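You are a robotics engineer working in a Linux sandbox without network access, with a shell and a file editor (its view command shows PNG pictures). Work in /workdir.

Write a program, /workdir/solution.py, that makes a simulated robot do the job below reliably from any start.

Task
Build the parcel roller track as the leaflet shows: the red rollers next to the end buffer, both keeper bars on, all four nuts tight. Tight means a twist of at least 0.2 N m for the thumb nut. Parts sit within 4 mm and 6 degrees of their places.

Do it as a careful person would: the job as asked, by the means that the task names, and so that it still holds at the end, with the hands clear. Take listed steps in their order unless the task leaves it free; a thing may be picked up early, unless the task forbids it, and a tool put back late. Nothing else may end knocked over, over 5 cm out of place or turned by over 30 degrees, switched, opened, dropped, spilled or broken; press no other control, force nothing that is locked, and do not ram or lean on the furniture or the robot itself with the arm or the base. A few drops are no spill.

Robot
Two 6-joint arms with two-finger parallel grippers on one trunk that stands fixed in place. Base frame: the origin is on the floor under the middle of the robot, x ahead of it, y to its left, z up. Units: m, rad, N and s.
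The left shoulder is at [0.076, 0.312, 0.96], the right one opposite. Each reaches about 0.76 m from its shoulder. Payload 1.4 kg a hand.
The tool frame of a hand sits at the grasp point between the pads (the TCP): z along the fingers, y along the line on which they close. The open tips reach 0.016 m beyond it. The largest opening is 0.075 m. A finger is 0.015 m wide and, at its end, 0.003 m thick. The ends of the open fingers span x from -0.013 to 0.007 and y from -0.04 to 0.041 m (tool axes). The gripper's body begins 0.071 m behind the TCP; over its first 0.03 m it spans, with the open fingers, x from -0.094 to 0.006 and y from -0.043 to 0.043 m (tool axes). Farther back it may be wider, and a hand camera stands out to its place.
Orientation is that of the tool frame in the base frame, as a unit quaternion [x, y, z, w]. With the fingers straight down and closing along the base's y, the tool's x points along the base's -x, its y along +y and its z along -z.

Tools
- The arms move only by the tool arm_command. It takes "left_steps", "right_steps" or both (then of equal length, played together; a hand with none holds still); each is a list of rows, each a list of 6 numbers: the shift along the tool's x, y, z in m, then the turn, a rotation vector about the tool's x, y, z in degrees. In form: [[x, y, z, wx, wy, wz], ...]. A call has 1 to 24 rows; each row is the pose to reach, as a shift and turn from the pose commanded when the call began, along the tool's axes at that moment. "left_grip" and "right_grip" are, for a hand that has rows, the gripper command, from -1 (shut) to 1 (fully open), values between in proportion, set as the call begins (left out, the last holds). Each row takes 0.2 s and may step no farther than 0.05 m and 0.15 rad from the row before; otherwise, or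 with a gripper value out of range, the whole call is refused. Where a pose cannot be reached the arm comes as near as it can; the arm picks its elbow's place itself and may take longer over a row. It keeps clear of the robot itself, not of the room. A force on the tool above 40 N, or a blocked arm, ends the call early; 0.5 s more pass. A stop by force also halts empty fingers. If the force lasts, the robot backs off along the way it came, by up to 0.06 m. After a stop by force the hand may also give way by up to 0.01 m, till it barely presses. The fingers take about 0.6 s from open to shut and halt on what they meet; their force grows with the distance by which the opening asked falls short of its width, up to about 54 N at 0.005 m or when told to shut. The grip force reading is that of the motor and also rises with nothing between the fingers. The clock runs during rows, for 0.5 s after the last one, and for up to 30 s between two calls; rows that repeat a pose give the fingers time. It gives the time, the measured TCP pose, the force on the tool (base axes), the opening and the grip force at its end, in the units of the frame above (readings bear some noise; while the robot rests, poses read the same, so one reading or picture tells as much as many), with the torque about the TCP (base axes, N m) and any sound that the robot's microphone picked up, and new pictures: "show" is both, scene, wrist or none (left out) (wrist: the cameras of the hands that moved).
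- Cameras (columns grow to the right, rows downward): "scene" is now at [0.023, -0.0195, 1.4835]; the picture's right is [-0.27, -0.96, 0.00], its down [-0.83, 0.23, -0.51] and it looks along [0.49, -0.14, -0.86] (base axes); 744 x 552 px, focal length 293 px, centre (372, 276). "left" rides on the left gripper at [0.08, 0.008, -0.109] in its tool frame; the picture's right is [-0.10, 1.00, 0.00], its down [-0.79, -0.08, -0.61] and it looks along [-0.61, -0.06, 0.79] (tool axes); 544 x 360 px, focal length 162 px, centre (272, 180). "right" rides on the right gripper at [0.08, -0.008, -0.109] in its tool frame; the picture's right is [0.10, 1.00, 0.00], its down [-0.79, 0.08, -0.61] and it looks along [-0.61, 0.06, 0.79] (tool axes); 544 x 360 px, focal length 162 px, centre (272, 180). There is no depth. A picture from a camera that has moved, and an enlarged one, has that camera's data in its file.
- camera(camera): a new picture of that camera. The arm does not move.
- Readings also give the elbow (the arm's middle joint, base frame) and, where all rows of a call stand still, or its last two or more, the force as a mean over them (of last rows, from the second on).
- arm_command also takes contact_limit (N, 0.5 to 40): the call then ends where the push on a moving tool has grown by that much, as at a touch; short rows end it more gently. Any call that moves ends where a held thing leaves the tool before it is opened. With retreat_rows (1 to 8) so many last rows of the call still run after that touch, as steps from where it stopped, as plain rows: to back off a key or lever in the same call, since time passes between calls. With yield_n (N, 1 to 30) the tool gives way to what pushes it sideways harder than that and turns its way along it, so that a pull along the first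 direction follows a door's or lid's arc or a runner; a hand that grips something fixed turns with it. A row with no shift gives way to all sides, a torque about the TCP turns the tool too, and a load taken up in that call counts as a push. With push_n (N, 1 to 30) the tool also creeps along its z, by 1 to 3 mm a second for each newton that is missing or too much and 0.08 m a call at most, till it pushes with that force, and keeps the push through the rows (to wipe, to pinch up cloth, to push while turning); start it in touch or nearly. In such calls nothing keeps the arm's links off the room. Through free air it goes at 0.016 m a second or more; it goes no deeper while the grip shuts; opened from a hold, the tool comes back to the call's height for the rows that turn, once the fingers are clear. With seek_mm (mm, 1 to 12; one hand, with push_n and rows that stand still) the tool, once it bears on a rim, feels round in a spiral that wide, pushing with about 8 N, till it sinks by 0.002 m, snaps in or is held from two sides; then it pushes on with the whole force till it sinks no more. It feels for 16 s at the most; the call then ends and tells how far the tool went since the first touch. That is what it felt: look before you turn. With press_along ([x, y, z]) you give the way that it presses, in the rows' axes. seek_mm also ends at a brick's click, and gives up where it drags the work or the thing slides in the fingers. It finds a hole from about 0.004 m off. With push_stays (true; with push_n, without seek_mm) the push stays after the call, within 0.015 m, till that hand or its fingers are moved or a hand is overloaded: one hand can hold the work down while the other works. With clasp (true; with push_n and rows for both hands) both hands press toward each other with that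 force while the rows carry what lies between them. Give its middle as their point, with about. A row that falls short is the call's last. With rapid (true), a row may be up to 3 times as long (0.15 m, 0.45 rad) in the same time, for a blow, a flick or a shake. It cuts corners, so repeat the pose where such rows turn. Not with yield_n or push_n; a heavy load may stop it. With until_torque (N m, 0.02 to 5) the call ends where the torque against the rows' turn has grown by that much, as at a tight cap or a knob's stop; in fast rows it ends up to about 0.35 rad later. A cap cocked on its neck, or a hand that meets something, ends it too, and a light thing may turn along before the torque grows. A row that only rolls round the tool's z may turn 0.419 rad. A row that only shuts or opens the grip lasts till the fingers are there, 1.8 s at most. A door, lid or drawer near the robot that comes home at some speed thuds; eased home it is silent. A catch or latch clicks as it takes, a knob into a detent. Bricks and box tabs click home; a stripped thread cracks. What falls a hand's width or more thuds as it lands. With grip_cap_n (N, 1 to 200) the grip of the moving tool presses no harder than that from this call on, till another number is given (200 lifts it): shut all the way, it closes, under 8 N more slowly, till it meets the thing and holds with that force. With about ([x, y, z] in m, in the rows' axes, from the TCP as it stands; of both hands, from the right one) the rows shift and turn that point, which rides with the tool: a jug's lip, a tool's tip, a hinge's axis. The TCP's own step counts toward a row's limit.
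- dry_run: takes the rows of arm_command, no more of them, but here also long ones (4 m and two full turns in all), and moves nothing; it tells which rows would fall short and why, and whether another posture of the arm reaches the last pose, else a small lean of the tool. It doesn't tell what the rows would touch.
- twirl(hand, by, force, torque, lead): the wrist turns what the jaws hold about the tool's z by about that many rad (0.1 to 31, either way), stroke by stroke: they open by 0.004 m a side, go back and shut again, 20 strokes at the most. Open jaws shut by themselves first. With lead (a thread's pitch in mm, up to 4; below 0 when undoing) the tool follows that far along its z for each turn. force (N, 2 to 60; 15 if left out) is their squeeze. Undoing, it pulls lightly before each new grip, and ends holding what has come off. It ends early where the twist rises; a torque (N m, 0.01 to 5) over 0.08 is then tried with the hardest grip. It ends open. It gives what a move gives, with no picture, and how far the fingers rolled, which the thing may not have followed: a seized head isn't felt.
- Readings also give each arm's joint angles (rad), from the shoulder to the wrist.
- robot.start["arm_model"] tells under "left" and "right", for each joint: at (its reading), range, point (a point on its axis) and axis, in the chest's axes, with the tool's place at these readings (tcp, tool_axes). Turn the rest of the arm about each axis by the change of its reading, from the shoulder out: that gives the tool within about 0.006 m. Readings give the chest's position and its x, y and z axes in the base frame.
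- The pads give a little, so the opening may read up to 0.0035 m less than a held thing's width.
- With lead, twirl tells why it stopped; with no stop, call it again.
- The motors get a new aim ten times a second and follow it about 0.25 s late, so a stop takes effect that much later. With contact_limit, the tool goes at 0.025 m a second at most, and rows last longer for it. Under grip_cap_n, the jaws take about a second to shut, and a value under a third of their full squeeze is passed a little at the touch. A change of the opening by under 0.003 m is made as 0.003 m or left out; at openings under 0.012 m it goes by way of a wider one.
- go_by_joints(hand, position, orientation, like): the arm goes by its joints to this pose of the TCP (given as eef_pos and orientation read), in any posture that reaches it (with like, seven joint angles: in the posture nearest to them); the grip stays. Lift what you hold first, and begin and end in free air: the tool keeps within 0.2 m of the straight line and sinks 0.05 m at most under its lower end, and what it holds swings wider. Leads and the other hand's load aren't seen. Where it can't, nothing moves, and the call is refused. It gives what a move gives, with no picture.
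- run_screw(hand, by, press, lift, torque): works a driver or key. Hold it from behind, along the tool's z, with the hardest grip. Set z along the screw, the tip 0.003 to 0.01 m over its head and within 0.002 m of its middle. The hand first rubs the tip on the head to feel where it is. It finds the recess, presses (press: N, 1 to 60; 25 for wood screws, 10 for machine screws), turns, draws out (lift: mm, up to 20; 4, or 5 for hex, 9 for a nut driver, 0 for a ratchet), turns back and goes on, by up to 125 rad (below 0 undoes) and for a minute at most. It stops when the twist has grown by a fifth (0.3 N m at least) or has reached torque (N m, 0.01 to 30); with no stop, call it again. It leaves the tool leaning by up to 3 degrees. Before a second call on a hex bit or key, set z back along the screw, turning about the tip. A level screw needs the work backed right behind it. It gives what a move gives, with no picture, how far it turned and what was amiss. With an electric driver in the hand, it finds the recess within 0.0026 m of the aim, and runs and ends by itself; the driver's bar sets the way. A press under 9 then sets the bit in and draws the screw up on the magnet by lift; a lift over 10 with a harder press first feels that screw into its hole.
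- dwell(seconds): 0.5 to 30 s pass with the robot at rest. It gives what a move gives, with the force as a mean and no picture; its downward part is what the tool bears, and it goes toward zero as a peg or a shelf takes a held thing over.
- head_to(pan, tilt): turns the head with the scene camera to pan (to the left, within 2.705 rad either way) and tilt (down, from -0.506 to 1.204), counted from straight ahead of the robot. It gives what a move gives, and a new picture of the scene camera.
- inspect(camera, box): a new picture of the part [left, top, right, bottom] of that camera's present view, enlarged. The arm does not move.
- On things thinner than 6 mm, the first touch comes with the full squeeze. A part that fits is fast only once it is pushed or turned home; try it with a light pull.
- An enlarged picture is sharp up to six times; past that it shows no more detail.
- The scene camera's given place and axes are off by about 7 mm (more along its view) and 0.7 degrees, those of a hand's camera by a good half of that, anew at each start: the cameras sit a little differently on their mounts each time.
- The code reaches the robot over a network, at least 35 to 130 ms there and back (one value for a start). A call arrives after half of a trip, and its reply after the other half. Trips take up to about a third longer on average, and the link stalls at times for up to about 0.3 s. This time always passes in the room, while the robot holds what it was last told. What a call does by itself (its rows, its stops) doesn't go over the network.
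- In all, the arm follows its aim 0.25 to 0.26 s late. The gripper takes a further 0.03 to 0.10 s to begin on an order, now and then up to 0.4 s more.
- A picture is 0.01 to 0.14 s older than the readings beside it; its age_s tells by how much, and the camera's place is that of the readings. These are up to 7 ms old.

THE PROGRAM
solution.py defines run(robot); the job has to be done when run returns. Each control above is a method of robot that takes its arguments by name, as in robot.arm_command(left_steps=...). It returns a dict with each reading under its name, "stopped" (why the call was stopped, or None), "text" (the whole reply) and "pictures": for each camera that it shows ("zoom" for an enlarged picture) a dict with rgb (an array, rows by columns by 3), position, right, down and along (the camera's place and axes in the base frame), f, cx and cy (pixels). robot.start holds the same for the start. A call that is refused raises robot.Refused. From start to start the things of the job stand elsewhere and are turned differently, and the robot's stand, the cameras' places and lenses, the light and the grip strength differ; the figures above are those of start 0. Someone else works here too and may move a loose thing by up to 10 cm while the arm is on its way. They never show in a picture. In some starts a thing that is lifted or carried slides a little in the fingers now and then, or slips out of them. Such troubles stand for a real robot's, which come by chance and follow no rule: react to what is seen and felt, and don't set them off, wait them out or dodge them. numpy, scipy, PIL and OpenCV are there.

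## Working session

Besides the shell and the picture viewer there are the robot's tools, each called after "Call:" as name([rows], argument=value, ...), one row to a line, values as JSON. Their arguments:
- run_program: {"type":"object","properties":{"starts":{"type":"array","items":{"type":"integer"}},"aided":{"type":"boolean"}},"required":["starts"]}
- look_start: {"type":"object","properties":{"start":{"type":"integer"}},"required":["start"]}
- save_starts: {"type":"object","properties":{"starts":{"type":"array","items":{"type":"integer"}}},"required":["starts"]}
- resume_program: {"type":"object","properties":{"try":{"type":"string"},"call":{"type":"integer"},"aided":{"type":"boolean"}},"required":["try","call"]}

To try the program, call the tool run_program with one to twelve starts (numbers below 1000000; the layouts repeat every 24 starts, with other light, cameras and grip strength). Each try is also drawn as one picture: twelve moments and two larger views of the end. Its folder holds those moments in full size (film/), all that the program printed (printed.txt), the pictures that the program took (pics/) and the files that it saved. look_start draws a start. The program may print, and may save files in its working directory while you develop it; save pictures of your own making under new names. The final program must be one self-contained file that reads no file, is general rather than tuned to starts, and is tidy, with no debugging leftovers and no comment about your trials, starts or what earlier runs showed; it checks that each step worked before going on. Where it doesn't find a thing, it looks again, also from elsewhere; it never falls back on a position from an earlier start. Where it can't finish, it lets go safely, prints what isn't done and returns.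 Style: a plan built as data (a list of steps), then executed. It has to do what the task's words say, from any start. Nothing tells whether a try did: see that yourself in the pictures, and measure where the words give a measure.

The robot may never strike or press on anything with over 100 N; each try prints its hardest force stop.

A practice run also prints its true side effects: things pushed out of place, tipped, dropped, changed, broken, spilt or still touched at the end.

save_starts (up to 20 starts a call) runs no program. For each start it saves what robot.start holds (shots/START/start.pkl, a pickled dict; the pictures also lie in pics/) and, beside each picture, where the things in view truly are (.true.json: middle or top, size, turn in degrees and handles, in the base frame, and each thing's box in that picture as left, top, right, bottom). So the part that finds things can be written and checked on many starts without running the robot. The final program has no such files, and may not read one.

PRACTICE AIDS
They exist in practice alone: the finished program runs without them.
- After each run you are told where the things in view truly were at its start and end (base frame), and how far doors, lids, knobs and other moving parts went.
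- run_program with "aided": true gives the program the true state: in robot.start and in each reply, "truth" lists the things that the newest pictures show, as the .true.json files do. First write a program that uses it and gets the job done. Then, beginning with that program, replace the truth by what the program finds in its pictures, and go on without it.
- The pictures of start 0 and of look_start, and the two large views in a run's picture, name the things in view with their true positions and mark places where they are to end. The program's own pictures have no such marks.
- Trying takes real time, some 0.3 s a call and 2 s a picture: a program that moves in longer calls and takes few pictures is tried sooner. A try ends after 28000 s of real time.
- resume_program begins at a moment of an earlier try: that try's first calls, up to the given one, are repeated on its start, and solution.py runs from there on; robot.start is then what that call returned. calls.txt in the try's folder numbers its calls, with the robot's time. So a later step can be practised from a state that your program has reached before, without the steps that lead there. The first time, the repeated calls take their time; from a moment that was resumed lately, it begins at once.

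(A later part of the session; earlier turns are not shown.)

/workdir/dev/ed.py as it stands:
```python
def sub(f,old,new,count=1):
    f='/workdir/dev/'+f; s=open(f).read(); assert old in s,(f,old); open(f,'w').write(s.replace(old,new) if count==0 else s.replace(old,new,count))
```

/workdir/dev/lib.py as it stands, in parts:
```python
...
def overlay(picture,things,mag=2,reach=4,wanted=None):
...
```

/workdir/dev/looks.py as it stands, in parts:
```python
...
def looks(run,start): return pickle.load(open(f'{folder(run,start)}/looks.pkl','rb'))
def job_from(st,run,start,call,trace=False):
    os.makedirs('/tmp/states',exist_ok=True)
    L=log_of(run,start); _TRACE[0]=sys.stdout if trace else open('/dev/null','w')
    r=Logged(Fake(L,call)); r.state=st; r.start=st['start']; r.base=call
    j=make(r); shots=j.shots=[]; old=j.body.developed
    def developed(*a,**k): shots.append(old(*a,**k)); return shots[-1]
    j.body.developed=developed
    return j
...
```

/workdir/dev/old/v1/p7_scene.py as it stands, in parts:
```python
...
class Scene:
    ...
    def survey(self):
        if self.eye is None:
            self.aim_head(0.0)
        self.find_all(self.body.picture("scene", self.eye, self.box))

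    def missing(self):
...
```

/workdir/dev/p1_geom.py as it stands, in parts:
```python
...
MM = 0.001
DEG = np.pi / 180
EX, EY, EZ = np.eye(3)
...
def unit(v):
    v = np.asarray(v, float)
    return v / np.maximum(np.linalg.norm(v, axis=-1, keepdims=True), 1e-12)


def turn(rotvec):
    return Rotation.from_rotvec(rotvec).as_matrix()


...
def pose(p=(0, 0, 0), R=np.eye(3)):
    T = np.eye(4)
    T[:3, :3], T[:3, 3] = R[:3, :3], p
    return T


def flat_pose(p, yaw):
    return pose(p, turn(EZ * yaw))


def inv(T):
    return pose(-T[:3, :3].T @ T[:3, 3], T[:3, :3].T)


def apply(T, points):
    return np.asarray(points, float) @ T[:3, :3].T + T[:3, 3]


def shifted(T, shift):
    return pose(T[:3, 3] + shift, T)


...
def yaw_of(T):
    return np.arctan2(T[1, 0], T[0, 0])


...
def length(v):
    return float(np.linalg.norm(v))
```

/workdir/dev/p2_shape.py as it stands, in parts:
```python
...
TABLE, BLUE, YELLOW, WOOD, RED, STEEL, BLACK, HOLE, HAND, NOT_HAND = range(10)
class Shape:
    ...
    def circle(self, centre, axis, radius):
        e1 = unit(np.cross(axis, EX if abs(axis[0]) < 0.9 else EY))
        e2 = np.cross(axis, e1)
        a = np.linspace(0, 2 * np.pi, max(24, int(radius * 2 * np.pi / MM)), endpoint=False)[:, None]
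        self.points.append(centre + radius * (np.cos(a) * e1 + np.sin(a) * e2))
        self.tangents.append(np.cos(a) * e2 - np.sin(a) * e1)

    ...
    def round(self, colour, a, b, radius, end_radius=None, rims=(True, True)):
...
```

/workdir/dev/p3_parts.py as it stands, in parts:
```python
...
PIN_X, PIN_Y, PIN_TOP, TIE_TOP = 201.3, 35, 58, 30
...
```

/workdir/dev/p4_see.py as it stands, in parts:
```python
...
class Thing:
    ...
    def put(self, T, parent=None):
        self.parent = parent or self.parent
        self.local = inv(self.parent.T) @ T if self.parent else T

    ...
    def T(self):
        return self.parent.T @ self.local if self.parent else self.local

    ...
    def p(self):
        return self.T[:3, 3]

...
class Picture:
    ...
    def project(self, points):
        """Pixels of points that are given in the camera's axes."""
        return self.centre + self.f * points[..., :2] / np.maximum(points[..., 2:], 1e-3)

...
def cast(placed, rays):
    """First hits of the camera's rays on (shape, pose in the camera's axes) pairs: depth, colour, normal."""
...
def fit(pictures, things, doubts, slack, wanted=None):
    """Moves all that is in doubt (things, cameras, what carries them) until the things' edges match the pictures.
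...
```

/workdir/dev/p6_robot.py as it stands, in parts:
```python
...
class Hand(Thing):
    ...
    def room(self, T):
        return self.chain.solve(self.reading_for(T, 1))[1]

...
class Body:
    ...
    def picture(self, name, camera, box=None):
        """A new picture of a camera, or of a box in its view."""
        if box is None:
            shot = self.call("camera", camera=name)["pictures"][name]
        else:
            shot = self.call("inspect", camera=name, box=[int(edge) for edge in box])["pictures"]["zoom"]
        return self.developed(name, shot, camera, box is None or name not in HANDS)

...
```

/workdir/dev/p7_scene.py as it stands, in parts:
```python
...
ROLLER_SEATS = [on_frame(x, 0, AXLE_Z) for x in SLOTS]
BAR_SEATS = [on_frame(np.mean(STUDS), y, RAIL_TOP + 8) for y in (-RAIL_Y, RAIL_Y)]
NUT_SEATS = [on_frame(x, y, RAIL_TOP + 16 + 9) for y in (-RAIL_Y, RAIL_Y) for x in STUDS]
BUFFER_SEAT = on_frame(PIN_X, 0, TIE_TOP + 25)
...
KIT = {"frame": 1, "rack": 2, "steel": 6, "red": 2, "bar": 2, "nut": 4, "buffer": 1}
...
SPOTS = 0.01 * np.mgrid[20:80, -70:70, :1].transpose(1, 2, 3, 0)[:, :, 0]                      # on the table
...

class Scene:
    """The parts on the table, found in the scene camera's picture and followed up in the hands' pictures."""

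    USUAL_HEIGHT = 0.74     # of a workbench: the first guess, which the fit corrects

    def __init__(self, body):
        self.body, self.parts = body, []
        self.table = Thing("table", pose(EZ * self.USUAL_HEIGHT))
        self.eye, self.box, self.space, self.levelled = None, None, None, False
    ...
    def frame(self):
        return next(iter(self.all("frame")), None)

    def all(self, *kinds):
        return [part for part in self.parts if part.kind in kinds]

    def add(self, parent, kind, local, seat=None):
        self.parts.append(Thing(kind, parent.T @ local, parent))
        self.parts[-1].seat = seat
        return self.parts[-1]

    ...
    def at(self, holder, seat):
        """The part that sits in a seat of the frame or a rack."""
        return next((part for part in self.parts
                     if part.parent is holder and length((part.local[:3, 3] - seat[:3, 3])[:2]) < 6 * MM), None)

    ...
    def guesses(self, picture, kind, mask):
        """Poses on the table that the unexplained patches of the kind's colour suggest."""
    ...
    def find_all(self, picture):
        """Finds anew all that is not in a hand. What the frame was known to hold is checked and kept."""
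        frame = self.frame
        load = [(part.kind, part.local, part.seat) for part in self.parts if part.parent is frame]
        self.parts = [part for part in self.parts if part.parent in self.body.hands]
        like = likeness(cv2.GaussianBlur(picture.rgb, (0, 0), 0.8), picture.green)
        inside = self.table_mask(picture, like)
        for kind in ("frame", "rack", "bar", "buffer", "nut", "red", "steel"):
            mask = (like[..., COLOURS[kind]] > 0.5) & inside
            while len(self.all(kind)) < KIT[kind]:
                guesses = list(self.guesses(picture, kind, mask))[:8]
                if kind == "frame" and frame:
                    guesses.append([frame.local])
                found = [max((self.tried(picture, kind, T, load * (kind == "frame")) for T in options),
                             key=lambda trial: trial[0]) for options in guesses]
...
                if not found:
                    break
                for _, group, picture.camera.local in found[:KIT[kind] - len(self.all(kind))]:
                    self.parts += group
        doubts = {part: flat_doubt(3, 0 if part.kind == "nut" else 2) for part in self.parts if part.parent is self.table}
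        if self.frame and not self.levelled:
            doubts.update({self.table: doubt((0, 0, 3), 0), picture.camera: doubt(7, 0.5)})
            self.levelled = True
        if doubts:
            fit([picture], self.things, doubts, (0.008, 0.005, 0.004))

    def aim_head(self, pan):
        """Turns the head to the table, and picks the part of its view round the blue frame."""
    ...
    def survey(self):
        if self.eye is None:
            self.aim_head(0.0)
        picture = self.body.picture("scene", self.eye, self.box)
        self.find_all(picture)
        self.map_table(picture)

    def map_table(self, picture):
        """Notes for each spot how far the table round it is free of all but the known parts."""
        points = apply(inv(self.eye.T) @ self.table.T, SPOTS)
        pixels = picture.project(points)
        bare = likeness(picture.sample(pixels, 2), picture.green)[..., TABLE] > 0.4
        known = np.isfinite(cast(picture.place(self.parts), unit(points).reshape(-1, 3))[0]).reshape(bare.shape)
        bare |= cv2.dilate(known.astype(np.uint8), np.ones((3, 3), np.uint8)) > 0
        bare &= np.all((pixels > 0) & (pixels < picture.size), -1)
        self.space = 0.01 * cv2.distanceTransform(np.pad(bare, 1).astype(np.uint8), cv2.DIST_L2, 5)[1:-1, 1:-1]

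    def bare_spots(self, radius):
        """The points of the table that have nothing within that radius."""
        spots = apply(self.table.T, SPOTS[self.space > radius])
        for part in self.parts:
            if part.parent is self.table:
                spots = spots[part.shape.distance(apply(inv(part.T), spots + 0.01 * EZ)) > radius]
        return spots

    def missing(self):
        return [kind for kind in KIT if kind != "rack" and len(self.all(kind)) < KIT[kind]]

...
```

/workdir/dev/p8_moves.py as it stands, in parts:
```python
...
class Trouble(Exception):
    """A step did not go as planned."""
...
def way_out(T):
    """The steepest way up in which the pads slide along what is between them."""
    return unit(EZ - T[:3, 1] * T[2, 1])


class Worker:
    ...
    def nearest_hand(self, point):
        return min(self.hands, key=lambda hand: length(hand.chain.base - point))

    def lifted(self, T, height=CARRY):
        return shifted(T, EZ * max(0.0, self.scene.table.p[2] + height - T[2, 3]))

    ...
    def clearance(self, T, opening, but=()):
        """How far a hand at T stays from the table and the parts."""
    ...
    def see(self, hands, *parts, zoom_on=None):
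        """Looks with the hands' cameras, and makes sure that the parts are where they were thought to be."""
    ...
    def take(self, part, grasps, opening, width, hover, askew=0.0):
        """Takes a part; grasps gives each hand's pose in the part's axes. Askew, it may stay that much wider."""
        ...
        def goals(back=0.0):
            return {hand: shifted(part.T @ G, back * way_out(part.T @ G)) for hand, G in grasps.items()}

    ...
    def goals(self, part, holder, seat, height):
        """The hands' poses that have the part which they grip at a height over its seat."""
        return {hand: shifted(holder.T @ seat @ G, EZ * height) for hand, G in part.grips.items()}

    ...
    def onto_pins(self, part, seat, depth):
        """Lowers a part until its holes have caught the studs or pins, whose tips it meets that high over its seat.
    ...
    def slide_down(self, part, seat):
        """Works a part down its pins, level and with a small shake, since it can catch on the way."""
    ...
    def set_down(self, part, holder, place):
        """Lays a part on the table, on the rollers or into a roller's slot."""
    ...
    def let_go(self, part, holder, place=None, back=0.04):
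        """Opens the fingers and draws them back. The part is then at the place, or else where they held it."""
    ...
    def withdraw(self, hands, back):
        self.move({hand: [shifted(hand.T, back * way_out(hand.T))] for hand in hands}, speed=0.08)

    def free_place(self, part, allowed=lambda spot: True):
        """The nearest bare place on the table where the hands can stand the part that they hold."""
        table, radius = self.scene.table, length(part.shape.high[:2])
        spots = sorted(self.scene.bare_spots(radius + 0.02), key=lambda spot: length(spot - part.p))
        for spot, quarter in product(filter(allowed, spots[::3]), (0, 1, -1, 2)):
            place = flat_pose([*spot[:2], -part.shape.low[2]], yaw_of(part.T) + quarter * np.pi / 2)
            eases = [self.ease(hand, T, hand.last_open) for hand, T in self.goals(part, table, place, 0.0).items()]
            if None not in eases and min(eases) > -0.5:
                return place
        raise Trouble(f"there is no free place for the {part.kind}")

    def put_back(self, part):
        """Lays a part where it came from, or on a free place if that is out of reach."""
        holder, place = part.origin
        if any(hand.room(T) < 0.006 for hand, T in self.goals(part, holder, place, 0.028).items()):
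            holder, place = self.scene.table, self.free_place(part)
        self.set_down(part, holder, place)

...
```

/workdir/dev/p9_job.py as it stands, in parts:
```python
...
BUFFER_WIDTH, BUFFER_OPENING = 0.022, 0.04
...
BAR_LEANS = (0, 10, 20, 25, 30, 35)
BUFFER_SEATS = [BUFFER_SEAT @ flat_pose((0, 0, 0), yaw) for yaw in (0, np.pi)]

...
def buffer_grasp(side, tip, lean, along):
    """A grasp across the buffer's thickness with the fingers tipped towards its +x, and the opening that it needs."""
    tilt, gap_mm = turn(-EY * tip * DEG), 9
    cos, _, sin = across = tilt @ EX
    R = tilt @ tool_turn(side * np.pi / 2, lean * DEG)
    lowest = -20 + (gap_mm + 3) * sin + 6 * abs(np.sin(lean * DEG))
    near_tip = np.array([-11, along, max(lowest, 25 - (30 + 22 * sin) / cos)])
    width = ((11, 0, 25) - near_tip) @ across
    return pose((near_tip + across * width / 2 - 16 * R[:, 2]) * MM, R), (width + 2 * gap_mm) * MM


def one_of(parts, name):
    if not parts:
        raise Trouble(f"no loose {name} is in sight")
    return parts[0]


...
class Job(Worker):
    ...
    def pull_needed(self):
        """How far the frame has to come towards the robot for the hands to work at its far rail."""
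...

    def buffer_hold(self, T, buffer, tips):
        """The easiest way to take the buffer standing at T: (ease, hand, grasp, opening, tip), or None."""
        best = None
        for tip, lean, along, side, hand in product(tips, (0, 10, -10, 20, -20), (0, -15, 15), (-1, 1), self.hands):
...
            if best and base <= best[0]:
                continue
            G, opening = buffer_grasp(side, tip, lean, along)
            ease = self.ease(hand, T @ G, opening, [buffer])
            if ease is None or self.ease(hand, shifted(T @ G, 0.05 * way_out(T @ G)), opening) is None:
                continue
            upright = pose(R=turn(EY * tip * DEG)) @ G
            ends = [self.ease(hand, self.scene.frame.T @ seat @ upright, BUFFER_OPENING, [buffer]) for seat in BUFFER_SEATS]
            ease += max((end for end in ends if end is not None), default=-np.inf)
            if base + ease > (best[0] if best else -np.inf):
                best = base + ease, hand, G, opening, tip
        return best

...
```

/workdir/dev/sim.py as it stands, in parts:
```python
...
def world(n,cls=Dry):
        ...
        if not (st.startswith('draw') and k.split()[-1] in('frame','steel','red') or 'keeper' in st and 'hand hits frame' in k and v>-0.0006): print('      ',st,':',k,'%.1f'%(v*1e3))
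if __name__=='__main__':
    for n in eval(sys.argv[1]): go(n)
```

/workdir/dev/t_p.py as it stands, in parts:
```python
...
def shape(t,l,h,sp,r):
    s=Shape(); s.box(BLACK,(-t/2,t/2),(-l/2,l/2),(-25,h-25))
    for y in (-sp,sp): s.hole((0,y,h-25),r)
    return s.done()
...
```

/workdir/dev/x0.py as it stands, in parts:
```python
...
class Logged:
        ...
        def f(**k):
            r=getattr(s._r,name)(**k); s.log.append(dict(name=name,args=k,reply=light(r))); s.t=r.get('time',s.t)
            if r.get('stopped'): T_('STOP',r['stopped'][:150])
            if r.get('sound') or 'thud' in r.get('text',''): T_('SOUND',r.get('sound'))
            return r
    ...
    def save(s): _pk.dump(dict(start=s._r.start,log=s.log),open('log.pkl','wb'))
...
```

```bash
cd /workdir/dev; export OMP_NUM_THREADS=1 OPENBLAS_NUM_THREADS=1; cat > t_q.py <<'E'
from sim import *
def built(n):
    r,j=world(n); sc=j.scene; f=sc.frame; f.put(shifted(f.T,-j.pull_needed()*EX))
    sc.parts=[p for p in sc.parts if p.kind in('frame','rack','buffer')]
    for k,seats in (('steel',ROLLER_SEATS),('bar',BAR_SEATS),('nut',NUT_SEATS)):
        for seat in seats: sc.add(f,k,seat,seat)
    return r,j
if __name__=='__main__':
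  for n in (102,109):
    r,j=built(n); b=j.scene.all('buffer')[0]; print(n,b.p,yaw_of(b.T)/DEG,j.scene.frame.p)
    for h in j.hands:
      for side in (-1,1):
        for lean in (0,20,-20,35,-35,50,-50):
          row=[]
          for tip in range(20,70,8):
            G,o=buffer_grasp(side,tip,lean,0); T=b.T@G; row.append('%4.0f/%4.0f'%(1e3*min(h.room(T),h.room(j.lifted(T))+0.004),min(99,1e3*j.clearance(T,o,[b]))))
          print(h.side,side,lean,*row)
E
python3 t_q.py
```

```text
102 [ 0.6996 -0.1377  0.765 ] -33.604382548053195 [ 0.4876 -0.0188  0.74  ]
left -1 0 -165/   6 -131/   5  -98/   2  -67/  -4  -42/  -8  -22/  -7   -8/ -14
left -1 20 -163/   5 -128/   5  -94/   5  -62/   6  -36/  -3  -15/ -12   -1/ -11
left -1 -20 -181/   6 -151/   6 -121/   6  -95/   5  -72/   3  -54/   2  -41/   1
left -1 35 -171/   5 -137/   5 -105/   6  -74/   6  -49/   6  -29/  -4  -15/  -8
left -1 -35 -201/   6 -176/   6 -152/   6 -129/   2 -109/  -2  -92/  -6  -80/  -9
left -1 50 -188/   2 -158/   3 -128/   3 -102/   4  -78/   4  -58/   4  -44/   3
left -1 -50 -233/ -19 -213/ -20 -193/ -20 -173/ -20 -155/ -21 -139/ -21 -127/ -20
left 1 0 -164/   6 -130/   5  -97/   5  -65/   5  -40/   5  -20/  -3   -6/  -6
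left 1 20 -164/   5 -129/   2  -95/  -4  -63/ -12  -37/ -12  -16/ -11   -2/  -9
left 1 -20 -177/   6 -147/   6 -117/   6  -91/   6  -69/   6  -50/   6  -37/  -5
left 1 35 -174/   5 -141/   5 -108/   4  -77/  -1  -52/  -5  -32/  -7  -18/  -9
left 1 -35 -196/   6 -171/   6 -147/   6 -124/   2 -104/  -2  -87/  -6  -75/  -9
left 1 50 -194/   1 -164/   3 -134/   3 -107/   4  -83/   4  -63/   4  -49/   3
left 1 -50 -225/ -19 -205/ -20 -185/ -20 -166/ -20 -148/ -21 -133/ -21 -121/ -20
right -1 0  -57/   6  -57/   5  -55/   2  -50/  -4  -42/  -8  -30/  -7  -11/ -14
right -1 20 -118/   5  -99/   5 -102/   5 -108/   6 -112/  -3 -113/ -12 -110/ -11
right -1 -20  -39/   6  -34/   6  -27/   6  -18/   5   -7/   3    7/   2   24/   1
right -1 35 -176/   5 -161/   5 -149/   6 -166/   6 -183/   6 -160/  -4 -129/  -8
right -1 -35  -34/   6  -26/   6  -17/   6   -6/   2    6/  -2   20/  -6   35/  -9
right -1 50 -232/   2 -221/   3 -213/   3 -206/   4 -202/   4 -202/   4 -204/   3
right -1 -50  -37/ -19  -26/ -20  -15/ -20   -2/ -20   11/ -21   25/ -21   40/ -20
right 1 0 -115/   6  -94/   5  -74/   5  -55/   5  -37/   5  -23/  -3  -11/  -6
right 1 20  -44/   5  -21/   2    0/  -4   21/ -12   37/ -12   49/ -11   57/  -9
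right 1 -20 -188/   6 -172/   6 -157/   6 -143/   6 -132/   6 -121/   6 -111/  -5
right 1 35    3/   5   25/   5   46/   4   64/  -1   77/  -5   87/  -7   92/  -9
right 1 -35 -242/   6 -232/   6 -223/   6 -215/   2 -210/  -2 -208/  -6 -210/  -9
right 1 50   43/   1   61/   3   77/   3   90/   4  101/   4  108/   4   98/   3
right 1 -50 -294/ -19 -289/ -20 -284/ -20 -281/ -20 -280/ -21 -281/ -21 -284/ -20
109 [ 0.7111 -0.0554  0.765 ] -32.926103918529876 [ 0.4852 -0.035   0.74  ]
left -1 0 -128/   6  -94/   5  -61/   5  -30/   5   -4/   5   16/   3   29/   1
left -1 20 -135/   5 -100/   5  -66/   5  -34/   6   -7/   6   14/   1   29/  -2
left -1 -20 -136/   6 -106/   6  -76/   6  -50/   6  -28/   6  -10/   6    2/   1
left -1 35 -150/   5 -117/   5  -84/   6  -53/   6  -27/   6   -6/   7    8/   6
left -1 -35 -152/   6 -127/   6 -102/   6  -80/   2  -60/  -2  -44/  -6  -33/  -9
left -1 50 -176/   2 -146/   3 -117/   3  -89/   4  -64/   4  -43/   4  -27/   3
left -1 -50 -178/ -19 -158/ -20 -138/ -20 -119/ -20 -102/ -21  -88/ -21  -77/ -20
left 1 0 -136/   6 -102/   5  -69/   5  -38/   5  -13/   5    7/  -3   21/ -12
left 1 20 -127/   5  -92/   5  -59/   5  -27/   3   -1/  -6   19/  -9   33/  -9
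left 1 -20 -157/   6 -127/   6  -98/   6  -72/   6  -49/   6  -30/   6  -17/  -7
left 1 35 -131/   5  -97/   5  -65/   6  -34/   6  -10/   3    9/   1   23/  -0
left 1 -35 -182/   6 -157/   6 -133/   6 -110/   2  -89/  -2  -72/  -6  -59/  -9
left 1 50 -143/   2 -113/   3  -83/   3  -57/   4  -35/   4  -16/   4   -3/   3
left 1 -50 -217/ -19 -198/ -20 -178/ -20 -159/ -20 -140/ -21 -123/ -21 -109/ -20
right -1 0  -84/   6  -76/   5  -75/   5  -71/   5  -64/   5  -51/   3  -32/   1
right -1 20 -163/   5 -146/   5 -130/   5 -132/   6 -140/   6 -147/   1 -154/  -2
right -1 -20  -57/   6  -51/   6  -44/   6  -34/   6  -22/   6   -6/   6   13/   1
right -1 35 -223/   5 -210/   5 -199/   6 -189/   6 -184/   6 -184/   7 -189/   6
right -1 -35  -51/   6  -42/   6  -32/   6  -19/   2   -6/  -2   10/  -6   28/  -9
right -1 50 -279/   2 -270/   3 -263/   3 -258/   4 -256/   4 -256/   4 -258/   3
right -1 -50  -54/ -19  -41/ -20  -28/ -20  -14/ -20    1/ -21   17/ -21   34/ -20
right 1 0 -158/   6 -141/   5 -123/   5 -106/   5  -91/   5  -78/  -3  -67/ -12
right 1 20  -83/   5  -63/   5  -44/   5  -25/   3  -11/  -6   -0/  -9    7/  -9
right 1 -20 -235/   6 -222/   6 -210/   6 -199/   6 -190/   6 -183/   6 -179/  -7
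right 1 35  -31/   5  -12/   5    7/   6   22/   6   34/   3   42/   1   47/  -0
right 1 -35 -291/   6 -282/   6 -275/   6 -270/   2 -267/  -2 -267/  -6 -272/  -9
right 1 50   13/   2   29/   3   42/   3   54/   4   63/   4   69/   4   72/   3
right 1 -50 -342/ -19 -338/ -20 -334/ -20 -332/ -20 -331/ -21 -333/ -21 -336/ -20
```

```bash
cd /workdir/dev; export OMP_NUM_THREADS=1 OPENBLAS_NUM_THREADS=1; cat > /tmp/e.py <<'E'
from ed import sub
s=open('p7_scene.py').read(); i=s.index('    def bare_spots'); k=s.index('    def missing')
open('p7_scene.py','w').write(s[:i]+'''    def room_at(self, points):
        """How far the table is free round each of the points."""
        cells = np.round((points - SPOTS[0, 0])[:, :2] / 0.01).astype(int)
        room = self.space[tuple(np.clip(cells, 0, np.array(self.space.shape) - 1).T)]
        for part in self.parts:
            if part.parent is self.table:
                own = apply(inv(part.T), points * (1, 1, 0) + EZ * (self.table.p[2] + 0.01))
                room = np.minimum(room, np.maximum(part.shape.low - own, own - part.shape.high).max(1))
        return room

'''+s[k:])
s=open('p8_moves.py').read(); i=s.index('    def free_place'); k=s.index('    def put_back')
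open('p8_moves.py','w').write(s[:i]+'''    def free_place(self, part, allowed=lambda spot: True):
        """The nearest free place on the table where the hands can stand the part that they hold."""
        scene = self.scene
        spots = apply(scene.table.T, SPOTS[::2, ::2].reshape(-1, 3))
        spots = sorted(spots[scene.room_at(spots) > 0.035], key=lambda spot: length(spot - part.p))
        for spot, eighth in product(filter(allowed, spots), (0, 1, -1, 2, -2, 3, -3, 4)):
            place = flat_pose([*spot[:2], -part.shape.low[2]], yaw_of(part.T) + eighth * np.pi / 4)
            if scene.room_at(apply(place, part.shape.points[::10])).min() > 0.02:
                eases = [self.ease(hand, T, hand.last_open) for hand, T in self.goals(part, scene.table, place, 0.0).items()]
                if None not in eases and min(eases) > -0.5:
                    return place
        raise Trouble(f"there is no free place for the {part.kind}")

'''+s[k:])
s=open('p9_job.py').read(); i=s.index('    def buffer_hold')
open('p9_job.py','w').write(s[:i]+'''    def buffer_hold(self, buffer, leans, to_seat):
        """The easiest way to take the standing buffer: (ease, hand, grasp, opening, tip), or None."""
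        best = None
        for tip, lean, along, side, hand in product(range(0, 60, 4), leans, (0, -15, 15), (-1, 1), self.hands):
            base = -tip / 8 - abs(lean) / 12 - abs(along) / 25
            if best and base <= best[0]:
                continue
            tip *= np.sign(buffer.T[:3, 0] @ (buffer.p - hand.chain.base))
            G, opening = buffer_grasp(side, tip, lean, along)
            T, upright = buffer.T @ G, pose(R=turn(EY * tip * DEG)) @ G
            ease = self.ease(hand, T, opening, [buffer])
            if ease is None or self.ease(hand, shifted(T, 0.05 * way_out(T)), opening) is None:
                continue
            if to_seat:
                ends = [self.ease(hand, self.scene.frame.T @ seat @ upright, BUFFER_OPENING, [buffer]) for seat in BUFFER_SEATS]
                ease += max((end for end in ends if end is not None), default=-np.inf)
            if base + ease > (best[0] if best else -np.inf):
                best = base + ease, hand, G, opening, tip
        return best

    def take_buffer(self, buffer, hold):
        """Takes the buffer, with the fingers tipped as far as the reach needs. The pads then turn it towards their plane."""
        if not hold:
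            raise Trouble("no hand reaches the end buffer")
        _, hand, G, opening, tip = hold
        self.take(buffer, {hand: G}, opening, BUFFER_WIDTH, 0.05, askew=opening - BUFFER_OPENING)
        way = np.sign(tip) or 1
        rest = way * np.clip((hand.opening + 0.001 - BUFFER_WIDTH) / 0.02, 0, abs(tip) * DEG)
        edge, across = np.array([11 * way, 0, 25]) * MM, way * turn(-EY * tip * DEG) @ EX
        onto_pad = across * (hand.opening / 2 - across @ (edge - buffer.grips[hand][:3, 3]))
        buffer.put(buffer.T @ pose(edge + onto_pad, turn(EY * (rest - tip * DEG))) @ pose(-edge))
        buffer.hold([hand])
        hand.last_open = BUFFER_OPENING
        self.withdraw([hand], 0.05)
        self.see([hand], buffer, zoom_on=buffer)
        return hand

    def fetch_buffer(self, buffer):
        """Takes the buffer in a grip that suits its pins. If it stands too far off for that, brings it nearer first."""
        hold = self.buffer_hold(buffer, BUFFER_LEANS, True)
        if not hold:
            hand = self.take_buffer(buffer, self.buffer_hold(buffer, (*BUFFER_LEANS, 35, -35, 50), False))
            place = self.free_place(buffer, lambda spot: length((spot - self.hands[1].chain.base)[:2]) < 0.48)
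            self.set_down(buffer, self.scene.table, place)
            self.see([hand], buffer)
            hold = self.buffer_hold(buffer, BUFFER_LEANS, True)
        return self.take_buffer(buffer, hold)

    def buffer(self):
        frame = self.scene.frame
        if not self.scene.at(frame, BUFFER_SEAT):
            buffer = one_of(self.scene.all("buffer"), "end buffer")
            hand = self.fetch_buffer(buffer)
            seat = max(BUFFER_SEATS, key=lambda seat: hand.room(frame.T @ seat @ buffer.grips[hand]))
            self.onto_pins(buffer, seat, (PIN_TOP - TIE_TOP) * MM)
            self.slide_down(buffer, seat)
            self.let_go(buffer, frame, seat, 0.045)
            self.see([hand], buffer, zoom_on=buffer)
''')
sub('p9_job.py',"place = self.free_place(buffer, lambda spot: length((spot - self.hands[1].chain.base)[:2]) < 0.48)","base = self.nearest_hand((self.scene.frame.T @ BUFFER_SEAT)[:3, 3]).chain.base\n            place = self.free_place(buffer, lambda spot: length((spot - base)[:2]) < 0.48)")
sub('p9_job.py',"BUFFER_SEATS = ","BUFFER_LEANS = (0, 10, -10, 20, -20)\nBUFFER_SEATS = ")
sub('p9_job.py','''    """A grasp across the buffer's thickness with the fingers tipped towards its +x, and the opening that it needs."""
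''','''    """A grasp across the buffer's thickness with the fingers tipped towards its +x, and the opening that it needs."""
    if tip < 0:
        G, opening = buffer_grasp(side, -tip, lean, along)
        return flat_pose((0, 0, 0), np.pi) @ G, opening
''')
E
PYTHONPATH=. python3 /tmp/e.py; timeout 570 python3 sim.py "[102,109,0,1,2,3,4,5,6]"
```

```text
102 0.538 -0.019 rollers 10 bar 0:0,0:0 pull 50 bar 0:-20,0:-20 bar -0:-35,0:-35 n l10/180 n r10/180 n l30/155 n r20/150 buffer -8:-50 buffer 0:0 | 14s 
109 0.545 -0.035 rollers 10 bar 0:0,0:0 bar 0:-20,0:-10 pull 60 bar 0:-20,0:-20 bar 0:-35,0:-35 n l10/180 n r10/180 n l30/150 n r20/160 buffer -28:-50 buffer 0:0 | 15s 
0 0.544 -0.114 rollers 10 bar 0:-20,0:0 bar 8:0,-8:0 pull 65 bar 0:-20,0:-20 bar 0:-35,0:-20 n l10/180 n r10/180 n l35/135 n r10/180 buffer -32:-0 | 15s 
1 0.533 -0.044 rollers 10 bar 0:-20,0:0 pull 45 bar 0:-20,0:-20 bar 0:-35,0:-35 n l10/180 n r10/180 n l35/150 n r20/155 buffer -32:-20 | 14s 
2 0.523 -0.052 rollers 10 bar -0:-35,0:-10 pull 40 bar 0:-20,0:-20 bar 0:-35,0:-35 n l10/180 n r10/180 n l35/155 n r10/180 buffer 36:-0 | 13s 
3 0.547 -0.108 rollers 10 bar 0:-20,0:0 bar 0:0,0:0 pull 70 bar 0:-20,0:-20 bar 0:-35,0:-20 n l10/180 n r10/180 n l30/135 n r10/180 buffer -36:-20 | 14s 
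4 0.542 -0.133 rollers 10 bar 0:-35,0:0 n bar 0:-35,0:-25 pull 70 bar 0:-20,0:-20 bar 0:-35,0:-20 n l10/180 n r10/180 n l35/130 n r10/180 buffer -28:0 | 15s 
5 0.535 -0.104 rollers 10 bar 0:0,0:0 pull 55 bar 0:-20,0:-20 bar 0:-35,0:0 n l10/180 n r10/180 n l35/145 n r10/180 buffer -28:-0 | 13s 
6 0.544 -0.057 rollers 10 bar 0:-10,0:0 bar 0:0,0:-25 pull 60 bar 0:-20,0:-20 bar 0:-35,0:-25 n l10/180 n r10/180 n l30/145 n r20/165 buffer 44:-0 | 14s 
```

```bash
cd /workdir/dev; export OMP_NUM_THREADS=1 OPENBLAS_NUM_THREADS=1; grep -n "outline" p7_scene.py; grep -n "def fetch_buffer" -A12 p9_job.py; cat > t_q.py <<'E'
from looks import *
for s in (1,3,5,11):
  for o in looks(23,s):
    if o['kind']!='survey': continue
    j=job_from(o['before'],23,s,o['call']); sc=j.scene; t=_time.time() if 0 else 0
    sc.survey(); print(s,o['call'],sc.missing(),' '.join('%s(%.3f %.3f)'%(p.kind,*p.p[:2]) for p in sc.parts if p.parent is sc.table and p.kind not in('frame','rack')),len(sc.all('rack')))
    if o['call']==410:
        pts=apply(sc.table.T,SPOTS.reshape(-1,3)); room=sc.room_at(pts); p=j.shots[-1]; im=overlay(p,sc.things,mag=2,wanted=sc.parts)
        for px,r in zip(p.project(apply(inv(sc.eye.T),pts)),room):
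            if r>0.02: cv2.circle(im,tuple((px*2).astype(int)),2,(0,0,255) if r>0.035 else (255,255,0),-1)
        Image.fromarray(im).save('/tmp/m.png')
E
python3 t_q.py; python3 reg.py 23:1 23:3 23:5 23:11 2>&1 | cut -c1-200 | tail -50
```

```text
28:    outline = np.clip(picture.project(apply(T, shape.points)), 0, picture.size - 1)
29:    grid = np.stack(np.meshgrid(*np.linspace(outline.min(0), outline.max(0), 45).T), -1).reshape(-1, 2)
85:        outlines = cv2.findContours(lit, cv2.RETR_EXTERNAL, cv2.CHAIN_APPROX_SIMPLE)[0]
87:        if outlines:
88:            largest = max(map(cv2.contourArea, outlines))
89:            hull = cv2.convexHull(np.vstack([o for o in outlines if cv2.contourArea(o) > 0.05 * largest]))
240:        """Finds where the camera truly sits on the hand, from the outlines of the fingers."""
406:    def fetch_buffer(self, buffer):
407-        """Takes the buffer in a grip that suits its pins. If it stands too far off for that, brings it nearer first."""
408-        hold = self.buffer_hold(buffer, BUFFER_LEANS, True)
409-        if not hold:
410-            hand = self.take_buffer(buffer, self.buffer_hold(buffer, (*BUFFER_LEANS, 35, -35, 50), False))
411-            base = self.nearest_hand((self.scene.frame.T @ BUFFER_SEAT)[:3, 3]).chain.base
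412-            place = self.free_place(buffer, lambda spot: length((spot - base)[:2]) < 0.48)
413-            self.set_down(buffer, self.scene.table, place)
414-            self.see([hand], buffer)
415-            hold = self.buffer_hold(buffer, BUFFER_LEANS, True)
416-        return self.take_buffer(buffer, hold)
417-
418-    def buffer(self):
1 1 [] bar(0.409 0.014) bar(0.351 -0.039) buffer(0.684 -0.199) nut(0.361 -0.346) nut(0.398 0.288) nut(0.363 -0.275) nut(0.342 0.218) 2
1 236 [] bar(0.350 -0.039) buffer(0.684 -0.199) nut(0.398 0.288) nut(0.361 -0.347) nut(0.363 -0.275) nut(0.342 0.218) 2
1 708 ['buffer']  2
1 714 ['buffer']  2
1 720 ['buffer']  2
1 726 ['buffer']  2
3 0 [] bar(0.423 -0.080) bar(0.367 -0.104) buffer(0.695 -0.262) nut(0.424 0.244) nut(0.348 -0.448) nut(0.393 -0.353) nut(0.366 0.154) 2
3 410 [] buffer(0.695 -0.262) nut(0.393 -0.353) nut(0.365 0.154) 2
3 522 [] buffer(0.695 -0.262) nut(0.393 -0.353) 2
3 631 ['buffer']  2
3 632 ['buffer']  2
3 633 ['buffer']  2
3 634 ['buffer']  2
5 1 [] bar(0.400 -0.095) bar(0.342 -0.105) buffer(0.647 -0.220) nut(0.357 -0.401) nut(0.365 -0.348) nut(0.351 0.194) nut(0.350 0.128) 2
5 207 [] bar(0.342 -0.105) buffer(0.648 -0.220) nut(0.357 -0.401) nut(0.365 -0.349) nut(0.351 0.194) nut(0.351 0.127) 2
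5 228 [] bar(0.343 -0.106) buffer(0.648 -0.220) nut(0.357 -0.401) nut(0.365 -0.348) nut(0.351 0.194) nut(0.350 0.127) 2
5 517 [] buffer(0.648 -0.220) nut(0.365 -0.348) nut(0.352 0.133) 2
5 734 [] buffer(0.648 -0.220) 1
5 741 [] buffer(0.648 -0.220) 2
5 760 ['buffer']  2
5 761 ['buffer']  2
11 1 [] bar(0.465 -0.032) bar(0.396 -0.031) buffer(0.746 -0.210) nut(0.361 -0.277) nut(0.394 0.273) nut(0.424 -0.270) nut(0.445 0.251) 2
11 188 [] bar(0.465 -0.032) buffer(0.746 -0.211) nut(0.361 -0.277) nut(0.394 0.273) nut(0.424 -0.270) nut(0.445 0.251) 2
11 189 [] bar(0.465 -0.032) buffer(0.746 -0.211) nut(0.361 -0.277) nut(0.394 0.273) nut(0.424 -0.270) nut(0.445 0.251) 2
11 190 [] bar(0.465 -0.032) buffer(0.746 -0.210) nut(0.361 -0.277) nut(0.394 0.273) nut(0.424 -0.270) nut(0.445 0.251) 2
11 191 [] bar(0.465 -0.032) buffer(0.746 -0.210) nut(0.361 -0.277) nut(0.394 0.273) nut(0.424 -0.270) nut(0.445 0.251) 2
1 256  bar* 31/58 (was 35/59) [  1.2   0.5   0.7  -0.3   0.5  -0.1]
1 700  buffer* 149/161 (was 79/185) [ -6.4  -0.5  -6.9  -0.4  -0.6  -0.4]
1 704  buffer* 51/78 (was 49/78) [  0.7  -0.2  -2.4   0.1   0.7  -0.0]
1 710  frame 47/88 (was 48/63) [ -1.1   1.8  -0.0   0.0   0.0  -0.2]
1 716  frame 39/81 (was 40/56) [ -0.6   0.6  -0.0   0.0   0.0  -0.2]
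1 722  frame 45/88 (was 47/62) [ -0.9   0.9  -0.0  -0.0   0.0  -0.2]
1 728  buffer 17/156 (was 37/153) [ -0.0  -0.4  -0.0  -0.0   0.0  -0.0]
23:1 0.43 s a look bar* 0.65>0.68 buffer 0.56>0.54 buffer* 0.53>0.79 frame 0.82>0.82 nut 0.91>0.91 nut* 0.86>0.86 red 0.84>0.86 red* 0.78>0.80 steel 0.77>0.81 steel* 0.80>0.82
3 625  buffer* 130/192 (was 97/209) [ -2.9  -0.9  -4.1  -0.1   1.4  -0.9]
3 629  buffer* 54/78 (was 49/72) [ -0.9   0.2  -1.5   0.2   0.6  -0.4]
23:3 0.39 s a look bar* 0.74>0.75 buffer 0.81>0.89 buffer* 0.57>0.68 frame 0.84>0.85 nut 0.91>0.92 nut* 0.84>0.86 red 0.86>0.88 red* 0.82>0.83 steel 0.80>0.81 steel* 0.82>0.82
5 13  steel* 132/148 (was 122/151) [ -1.5   0.1   4.9  -0.0  -2.3  -0.1]
5 120  steel* 138/175 (was 134/171) [ -2.8   0.1  -3.4  -0.2  -2.9  -0.4]
5 217  bar* 36/66 (was 35/72) [ -0.3   0.4   0.5   0.1   0.0  -0.1]
5 453  hand [  0.2   3.9  -0.6   0.2   0.2  -0.3]
5 455  hand [  0.3   4.1  -0.5   0.1   0.1  -0.3]
5 461  hand [  0.3   4.2  -0.3   0.1   0.1  -0.4]
5 467  hand [  0.6   5.0  -0.1   0.2   0.0  -0.5]
5 472  hand [  0.4   4.3  -0.3   0.1   0.1  -0.4]
5 477  hand [  0.4   4.4  -0.2   0.1   0.0  -0.3]
5 483  hand [  0.4   3.7  -0.2   0.0   0.0  -0.3]
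5 489  hand [  0.3   3.7  -0.2   0.0   0.1  -0.3]
5 495  hand [  0.4   4.1  -0.3   0.0   0.1  -0.4]
5 500  hand [  0.3   2.5  -0.3   0.1   0.1  -0.4]
5 513  nut 0/0 (was 0/0) [  0.1  -0.5   0.0   0.6   0.2   0.0]
5 748  buffer* 148/168 (was 141/161) [ -1.6   0.7  -5.6   0.2   0.8  -0.1]
5 752  buffer* 84/102 (was 66/96) [  1.3   0.3  -4.6   0.1  -1.5  -0.6]
5 754  frame 17/40 (was 12/31) [ -0.1   0.7   0.0   0.0   0.0   0.1] buffer* 158/169 (was 82/171) [  0.5  -0.2  -3.6  -0.7  -1.9   0.2]
23:5 0.44 s a look bar* 0.66>0.68 buffer 0.96>0.98 buffer* 0.68>0.83 frame 0.75>0.81 nut 0.86>0.86 nut* 0.83>0.84 red 0.80>0.83 red* 0.75>0.78 steel 0.77>0.80 steel* 0.77>0.81
23:11 0.40 s a look bar* 0.64>0.68 frame 0.82>0.83 red 0.88>0.89 red* 0.83>0.84 steel 0.82>0.83 steel* 0.80>0.81
```

View /tmp/m.png

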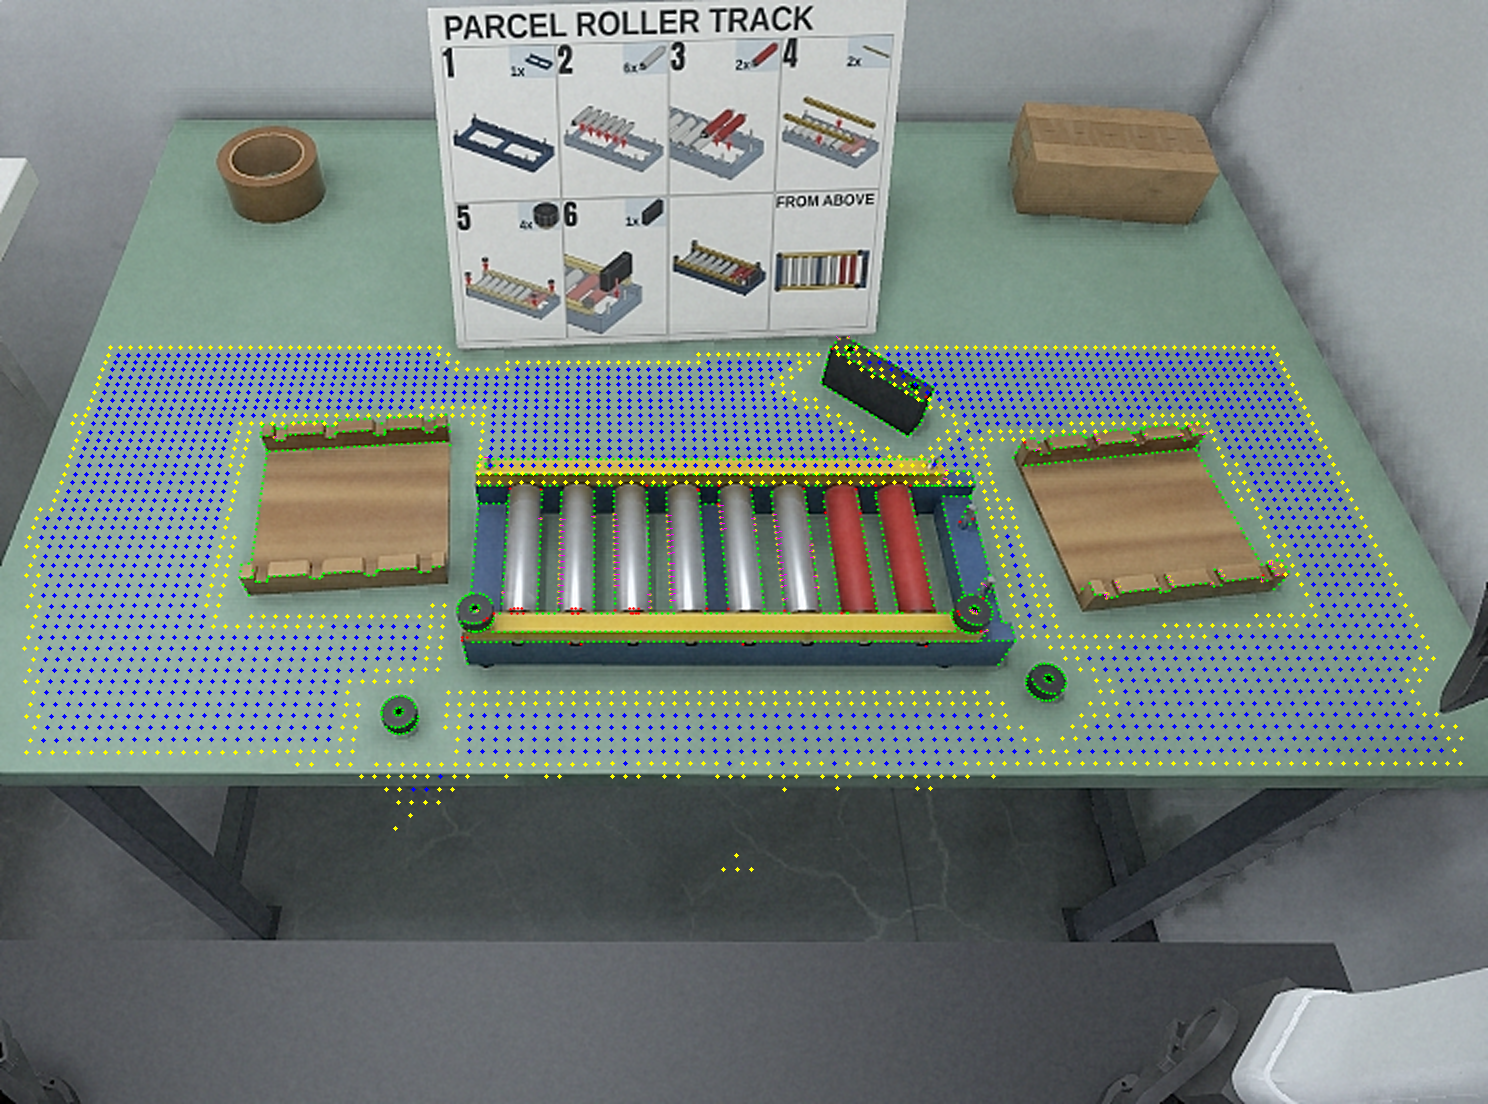

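```bash
cd /workdir/dev; export OMP_NUM_THREADS=1 OPENBLAS_NUM_THREADS=1; cat > /tmp/e.py <<'E'
from ed import sub
sub('p7_scene.py','''        picture = self.body.picture("scene", self.eye, self.box)
        self.find_all(picture)
        self.map_table(picture)
''','''        self.find_all(self.body.picture("scene", self.eye, self.box))
''')
sub('p7_scene.py','''            fit([picture], self.things, doubts, (0.008, 0.005, 0.004))
''','''            fit([picture], self.things, doubts, (0.008, 0.005, 0.004))
        self.map_table(picture, inside, like[..., TABLE] > 0.4)
''')
s=open('p7_scene.py').read(); i=s.index('    def map_table'); k=s.index('    def room_at')
open('p7_scene.py','w').write(s[:i]+'''    def map_table(self, picture, inside, green):
        """Notes for each spot how far the table round it is free of all but the known parts."""
        points = apply(inv(self.eye.T) @ self.table.T, SPOTS)
        grid = picture.project(points).astype(np.float32)
        inside, green = (cv2.remap(mask.astype(np.uint8), grid, None, cv2.INTER_NEAREST) for mask in (inside, green))
        known = np.isfinite(cast(picture.place(self.parts), unit(points).reshape(-1, 3))[0]).reshape(inside.shape)
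        bare = inside & (green | cv2.dilate(known.astype(np.uint8), np.ones((3, 3), np.uint8)))
        self.space = 0.01 * cv2.distanceTransform(np.pad(bare, 1), cv2.DIST_L2, 5)[1:-1, 1:-1] - 0.005

'''+s[k:])
sub('p7_scene.py','''        frame = self.frame
        load = [(part.kind, part.local, part.seat) for part in self.parts if part.parent is frame]
''','''        load = [(part.kind, part.local, part.seat) for part in self.parts if part.parent is self.frame]
        earlier = [part for part in self.parts if part.parent is self.table]
''')
sub('p7_scene.py','''                if kind == "frame" and frame:
                    guesses.append([frame.local])
''','''                guesses += [[part.local] for part in earlier if part.kind == kind]
''')
sub('p7_scene.py','''                found = sorted((trial for trial in found if trial[0] > 0.4), key=lambda trial: -trial[0])
                if not found:
                    break
                for _, group, picture.camera.local in found[:KIT[kind] - len(self.all(kind))]:
                    self.parts += group
''','''                count = len(self.all(kind))
                for score, group, level in sorted(found, key=lambda trial: -trial[0]):
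                    others = self.all(kind)
                    if score > 0.4 and len(others) < KIT[kind] and not any(overlap(group[0], other) for other in others):
                        self.parts += group
                        picture.camera.local = level
                if len(self.all(kind)) == count:
                    break
''')
sub('p7_scene.py','''class Scene:''','''def overlap(a, b):
    inner = apply(inv(b.T) @ a.T, 0.5 * a.shape.points)
    return np.all((inner > b.shape.low) & (inner < b.shape.high), 1).any()


class Scene:''')
E
PYTHONPATH=. python3 /tmp/e.py; time python3 t_q.py | cut -c1-170; cat t_survey.py
```

```text
1 1 [] bar(0.409 0.014) bar(0.351 -0.039) buffer(0.684 -0.199) nut(0.361 -0.346) nut(0.398 0.288) nut(0.363 -0.275) nut(0.342 0.218) 2
1 236 [] bar(0.350 -0.039) buffer(0.684 -0.199) nut(0.398 0.288) nut(0.361 -0.347) nut(0.363 -0.275) nut(0.342 0.218) 2
1 708 ['buffer']  2
1 714 [] buffer(0.676 -0.235) 2
1 720 [] buffer(0.676 -0.235) 2
1 726 [] buffer(0.676 -0.235) 2
3 0 [] bar(0.423 -0.080) bar(0.367 -0.104) buffer(0.695 -0.262) nut(0.424 0.244) nut(0.348 -0.448) nut(0.393 -0.353) nut(0.366 0.154) 2
3 410 [] buffer(0.695 -0.262) nut(0.393 -0.353) nut(0.365 0.154) 2
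3 522 [] buffer(0.695 -0.262) nut(0.393 -0.353) 2
3 631 ['buffer']  2
3 632 ['buffer']  2
3 633 ['buffer']  2
3 634 ['buffer']  2
5 1 [] bar(0.400 -0.095) bar(0.342 -0.105) buffer(0.647 -0.220) nut(0.357 -0.401) nut(0.365 -0.348) nut(0.351 0.194) nut(0.350 0.128) 2
5 207 [] bar(0.342 -0.105) buffer(0.648 -0.220) nut(0.357 -0.401) nut(0.365 -0.349) nut(0.351 0.194) nut(0.351 0.127) 2
5 228 [] bar(0.343 -0.106) buffer(0.648 -0.220) nut(0.357 -0.401) nut(0.365 -0.348) nut(0.351 0.194) nut(0.350 0.127) 2
5 517 [] buffer(0.648 -0.220) nut(0.365 -0.348) nut(0.352 0.133) 2
5 734 [] buffer(0.648 -0.220) 1
5 741 [] buffer(0.648 -0.220) 2
5 760 ['buffer']  2
5 761 ['buffer']  2
11 1 [] bar(0.465 -0.032) bar(0.396 -0.031) buffer(0.746 -0.210) nut(0.361 -0.277) nut(0.394 0.273) nut(0.424 -0.270) nut(0.445 0.251) 2
11 188 [] bar(0.465 -0.032) buffer(0.746 -0.211) nut(0.361 -0.277) nut(0.394 0.273) nut(0.424 -0.270) nut(0.445 0.251) 2
11 189 [] bar(0.465 -0.032) buffer(0.746 -0.211) nut(0.361 -0.277) nut(0.394 0.273) nut(0.445 0.251) nut(0.424 -0.270) 2
11 190 [] bar(0.465 -0.032) buffer(0.746 -0.210) nut(0.361 -0.277) nut(0.394 0.273) nut(0.424 -0.270) nut(0.445 0.251) 2
11 191 [] bar(0.465 -0.032) buffer(0.746 -0.210) nut(0.361 -0.277) nut(0.394 0.273) nut(0.424 -0.270) nut(0.445 0.251) 2
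from lib import *
import time,sys
ims=[]
for s in map(int,sys.argv[1:]):
    L=loads(7,s); b=Body(type('R',(),{'start':L['start']}))
    for h in b.hands: h.note(L['log'][1]['reply'])
    shot=L['log'][2]['reply']['pictures']['zoom']; sc=Scene(b)
    pic=Picture(shot,Thing('camera',told_pose(shot)),table_colour(shot['rgb']))
    t=time.time(); sc.find_all(pic); t=time.time()-t
    truth=L['log'][1]['reply']['truth']; truth=truth['things'] if isinstance(truth,dict) else truth
    names={'steel':'steel roller','red':'brake roller','bar':'keeper bar','buffer':'end buffer','nut':'thumb nut'}
    err=[min(length(np.array(x['centre'][:2])-p.p[:2]) for x in truth if x['name']==names[p.kind]) for p in sc.parts if p.kind in names and any(x['name']==names[p.kind] for x in truth)]
    print(s,'%.1fs'%t,{k:len(sc.all(k)) for k in KIT if len(sc.all(k))!=KIT[k]},'z %.4f'%sc.table.p[2],'frame',sc.frame.p[:2],'%.1f'%(yaw_of(sc.frame.T)/DEG),'err %.1f..%.1f'%(min(err)*1e3,max(err)*1e3),' '.join('%s %.2f/%.2f'%(p.kind[:3],p.score,p.share) for p in sc.parts if hasattr(p,'score')))
    ims.append(overlay(pic,sc.things,mag=1))
montage(ims[:4],2,'/tmp/m.png')
real	1m44.158s
user	1m40.911s
sys	0m0.828s
```

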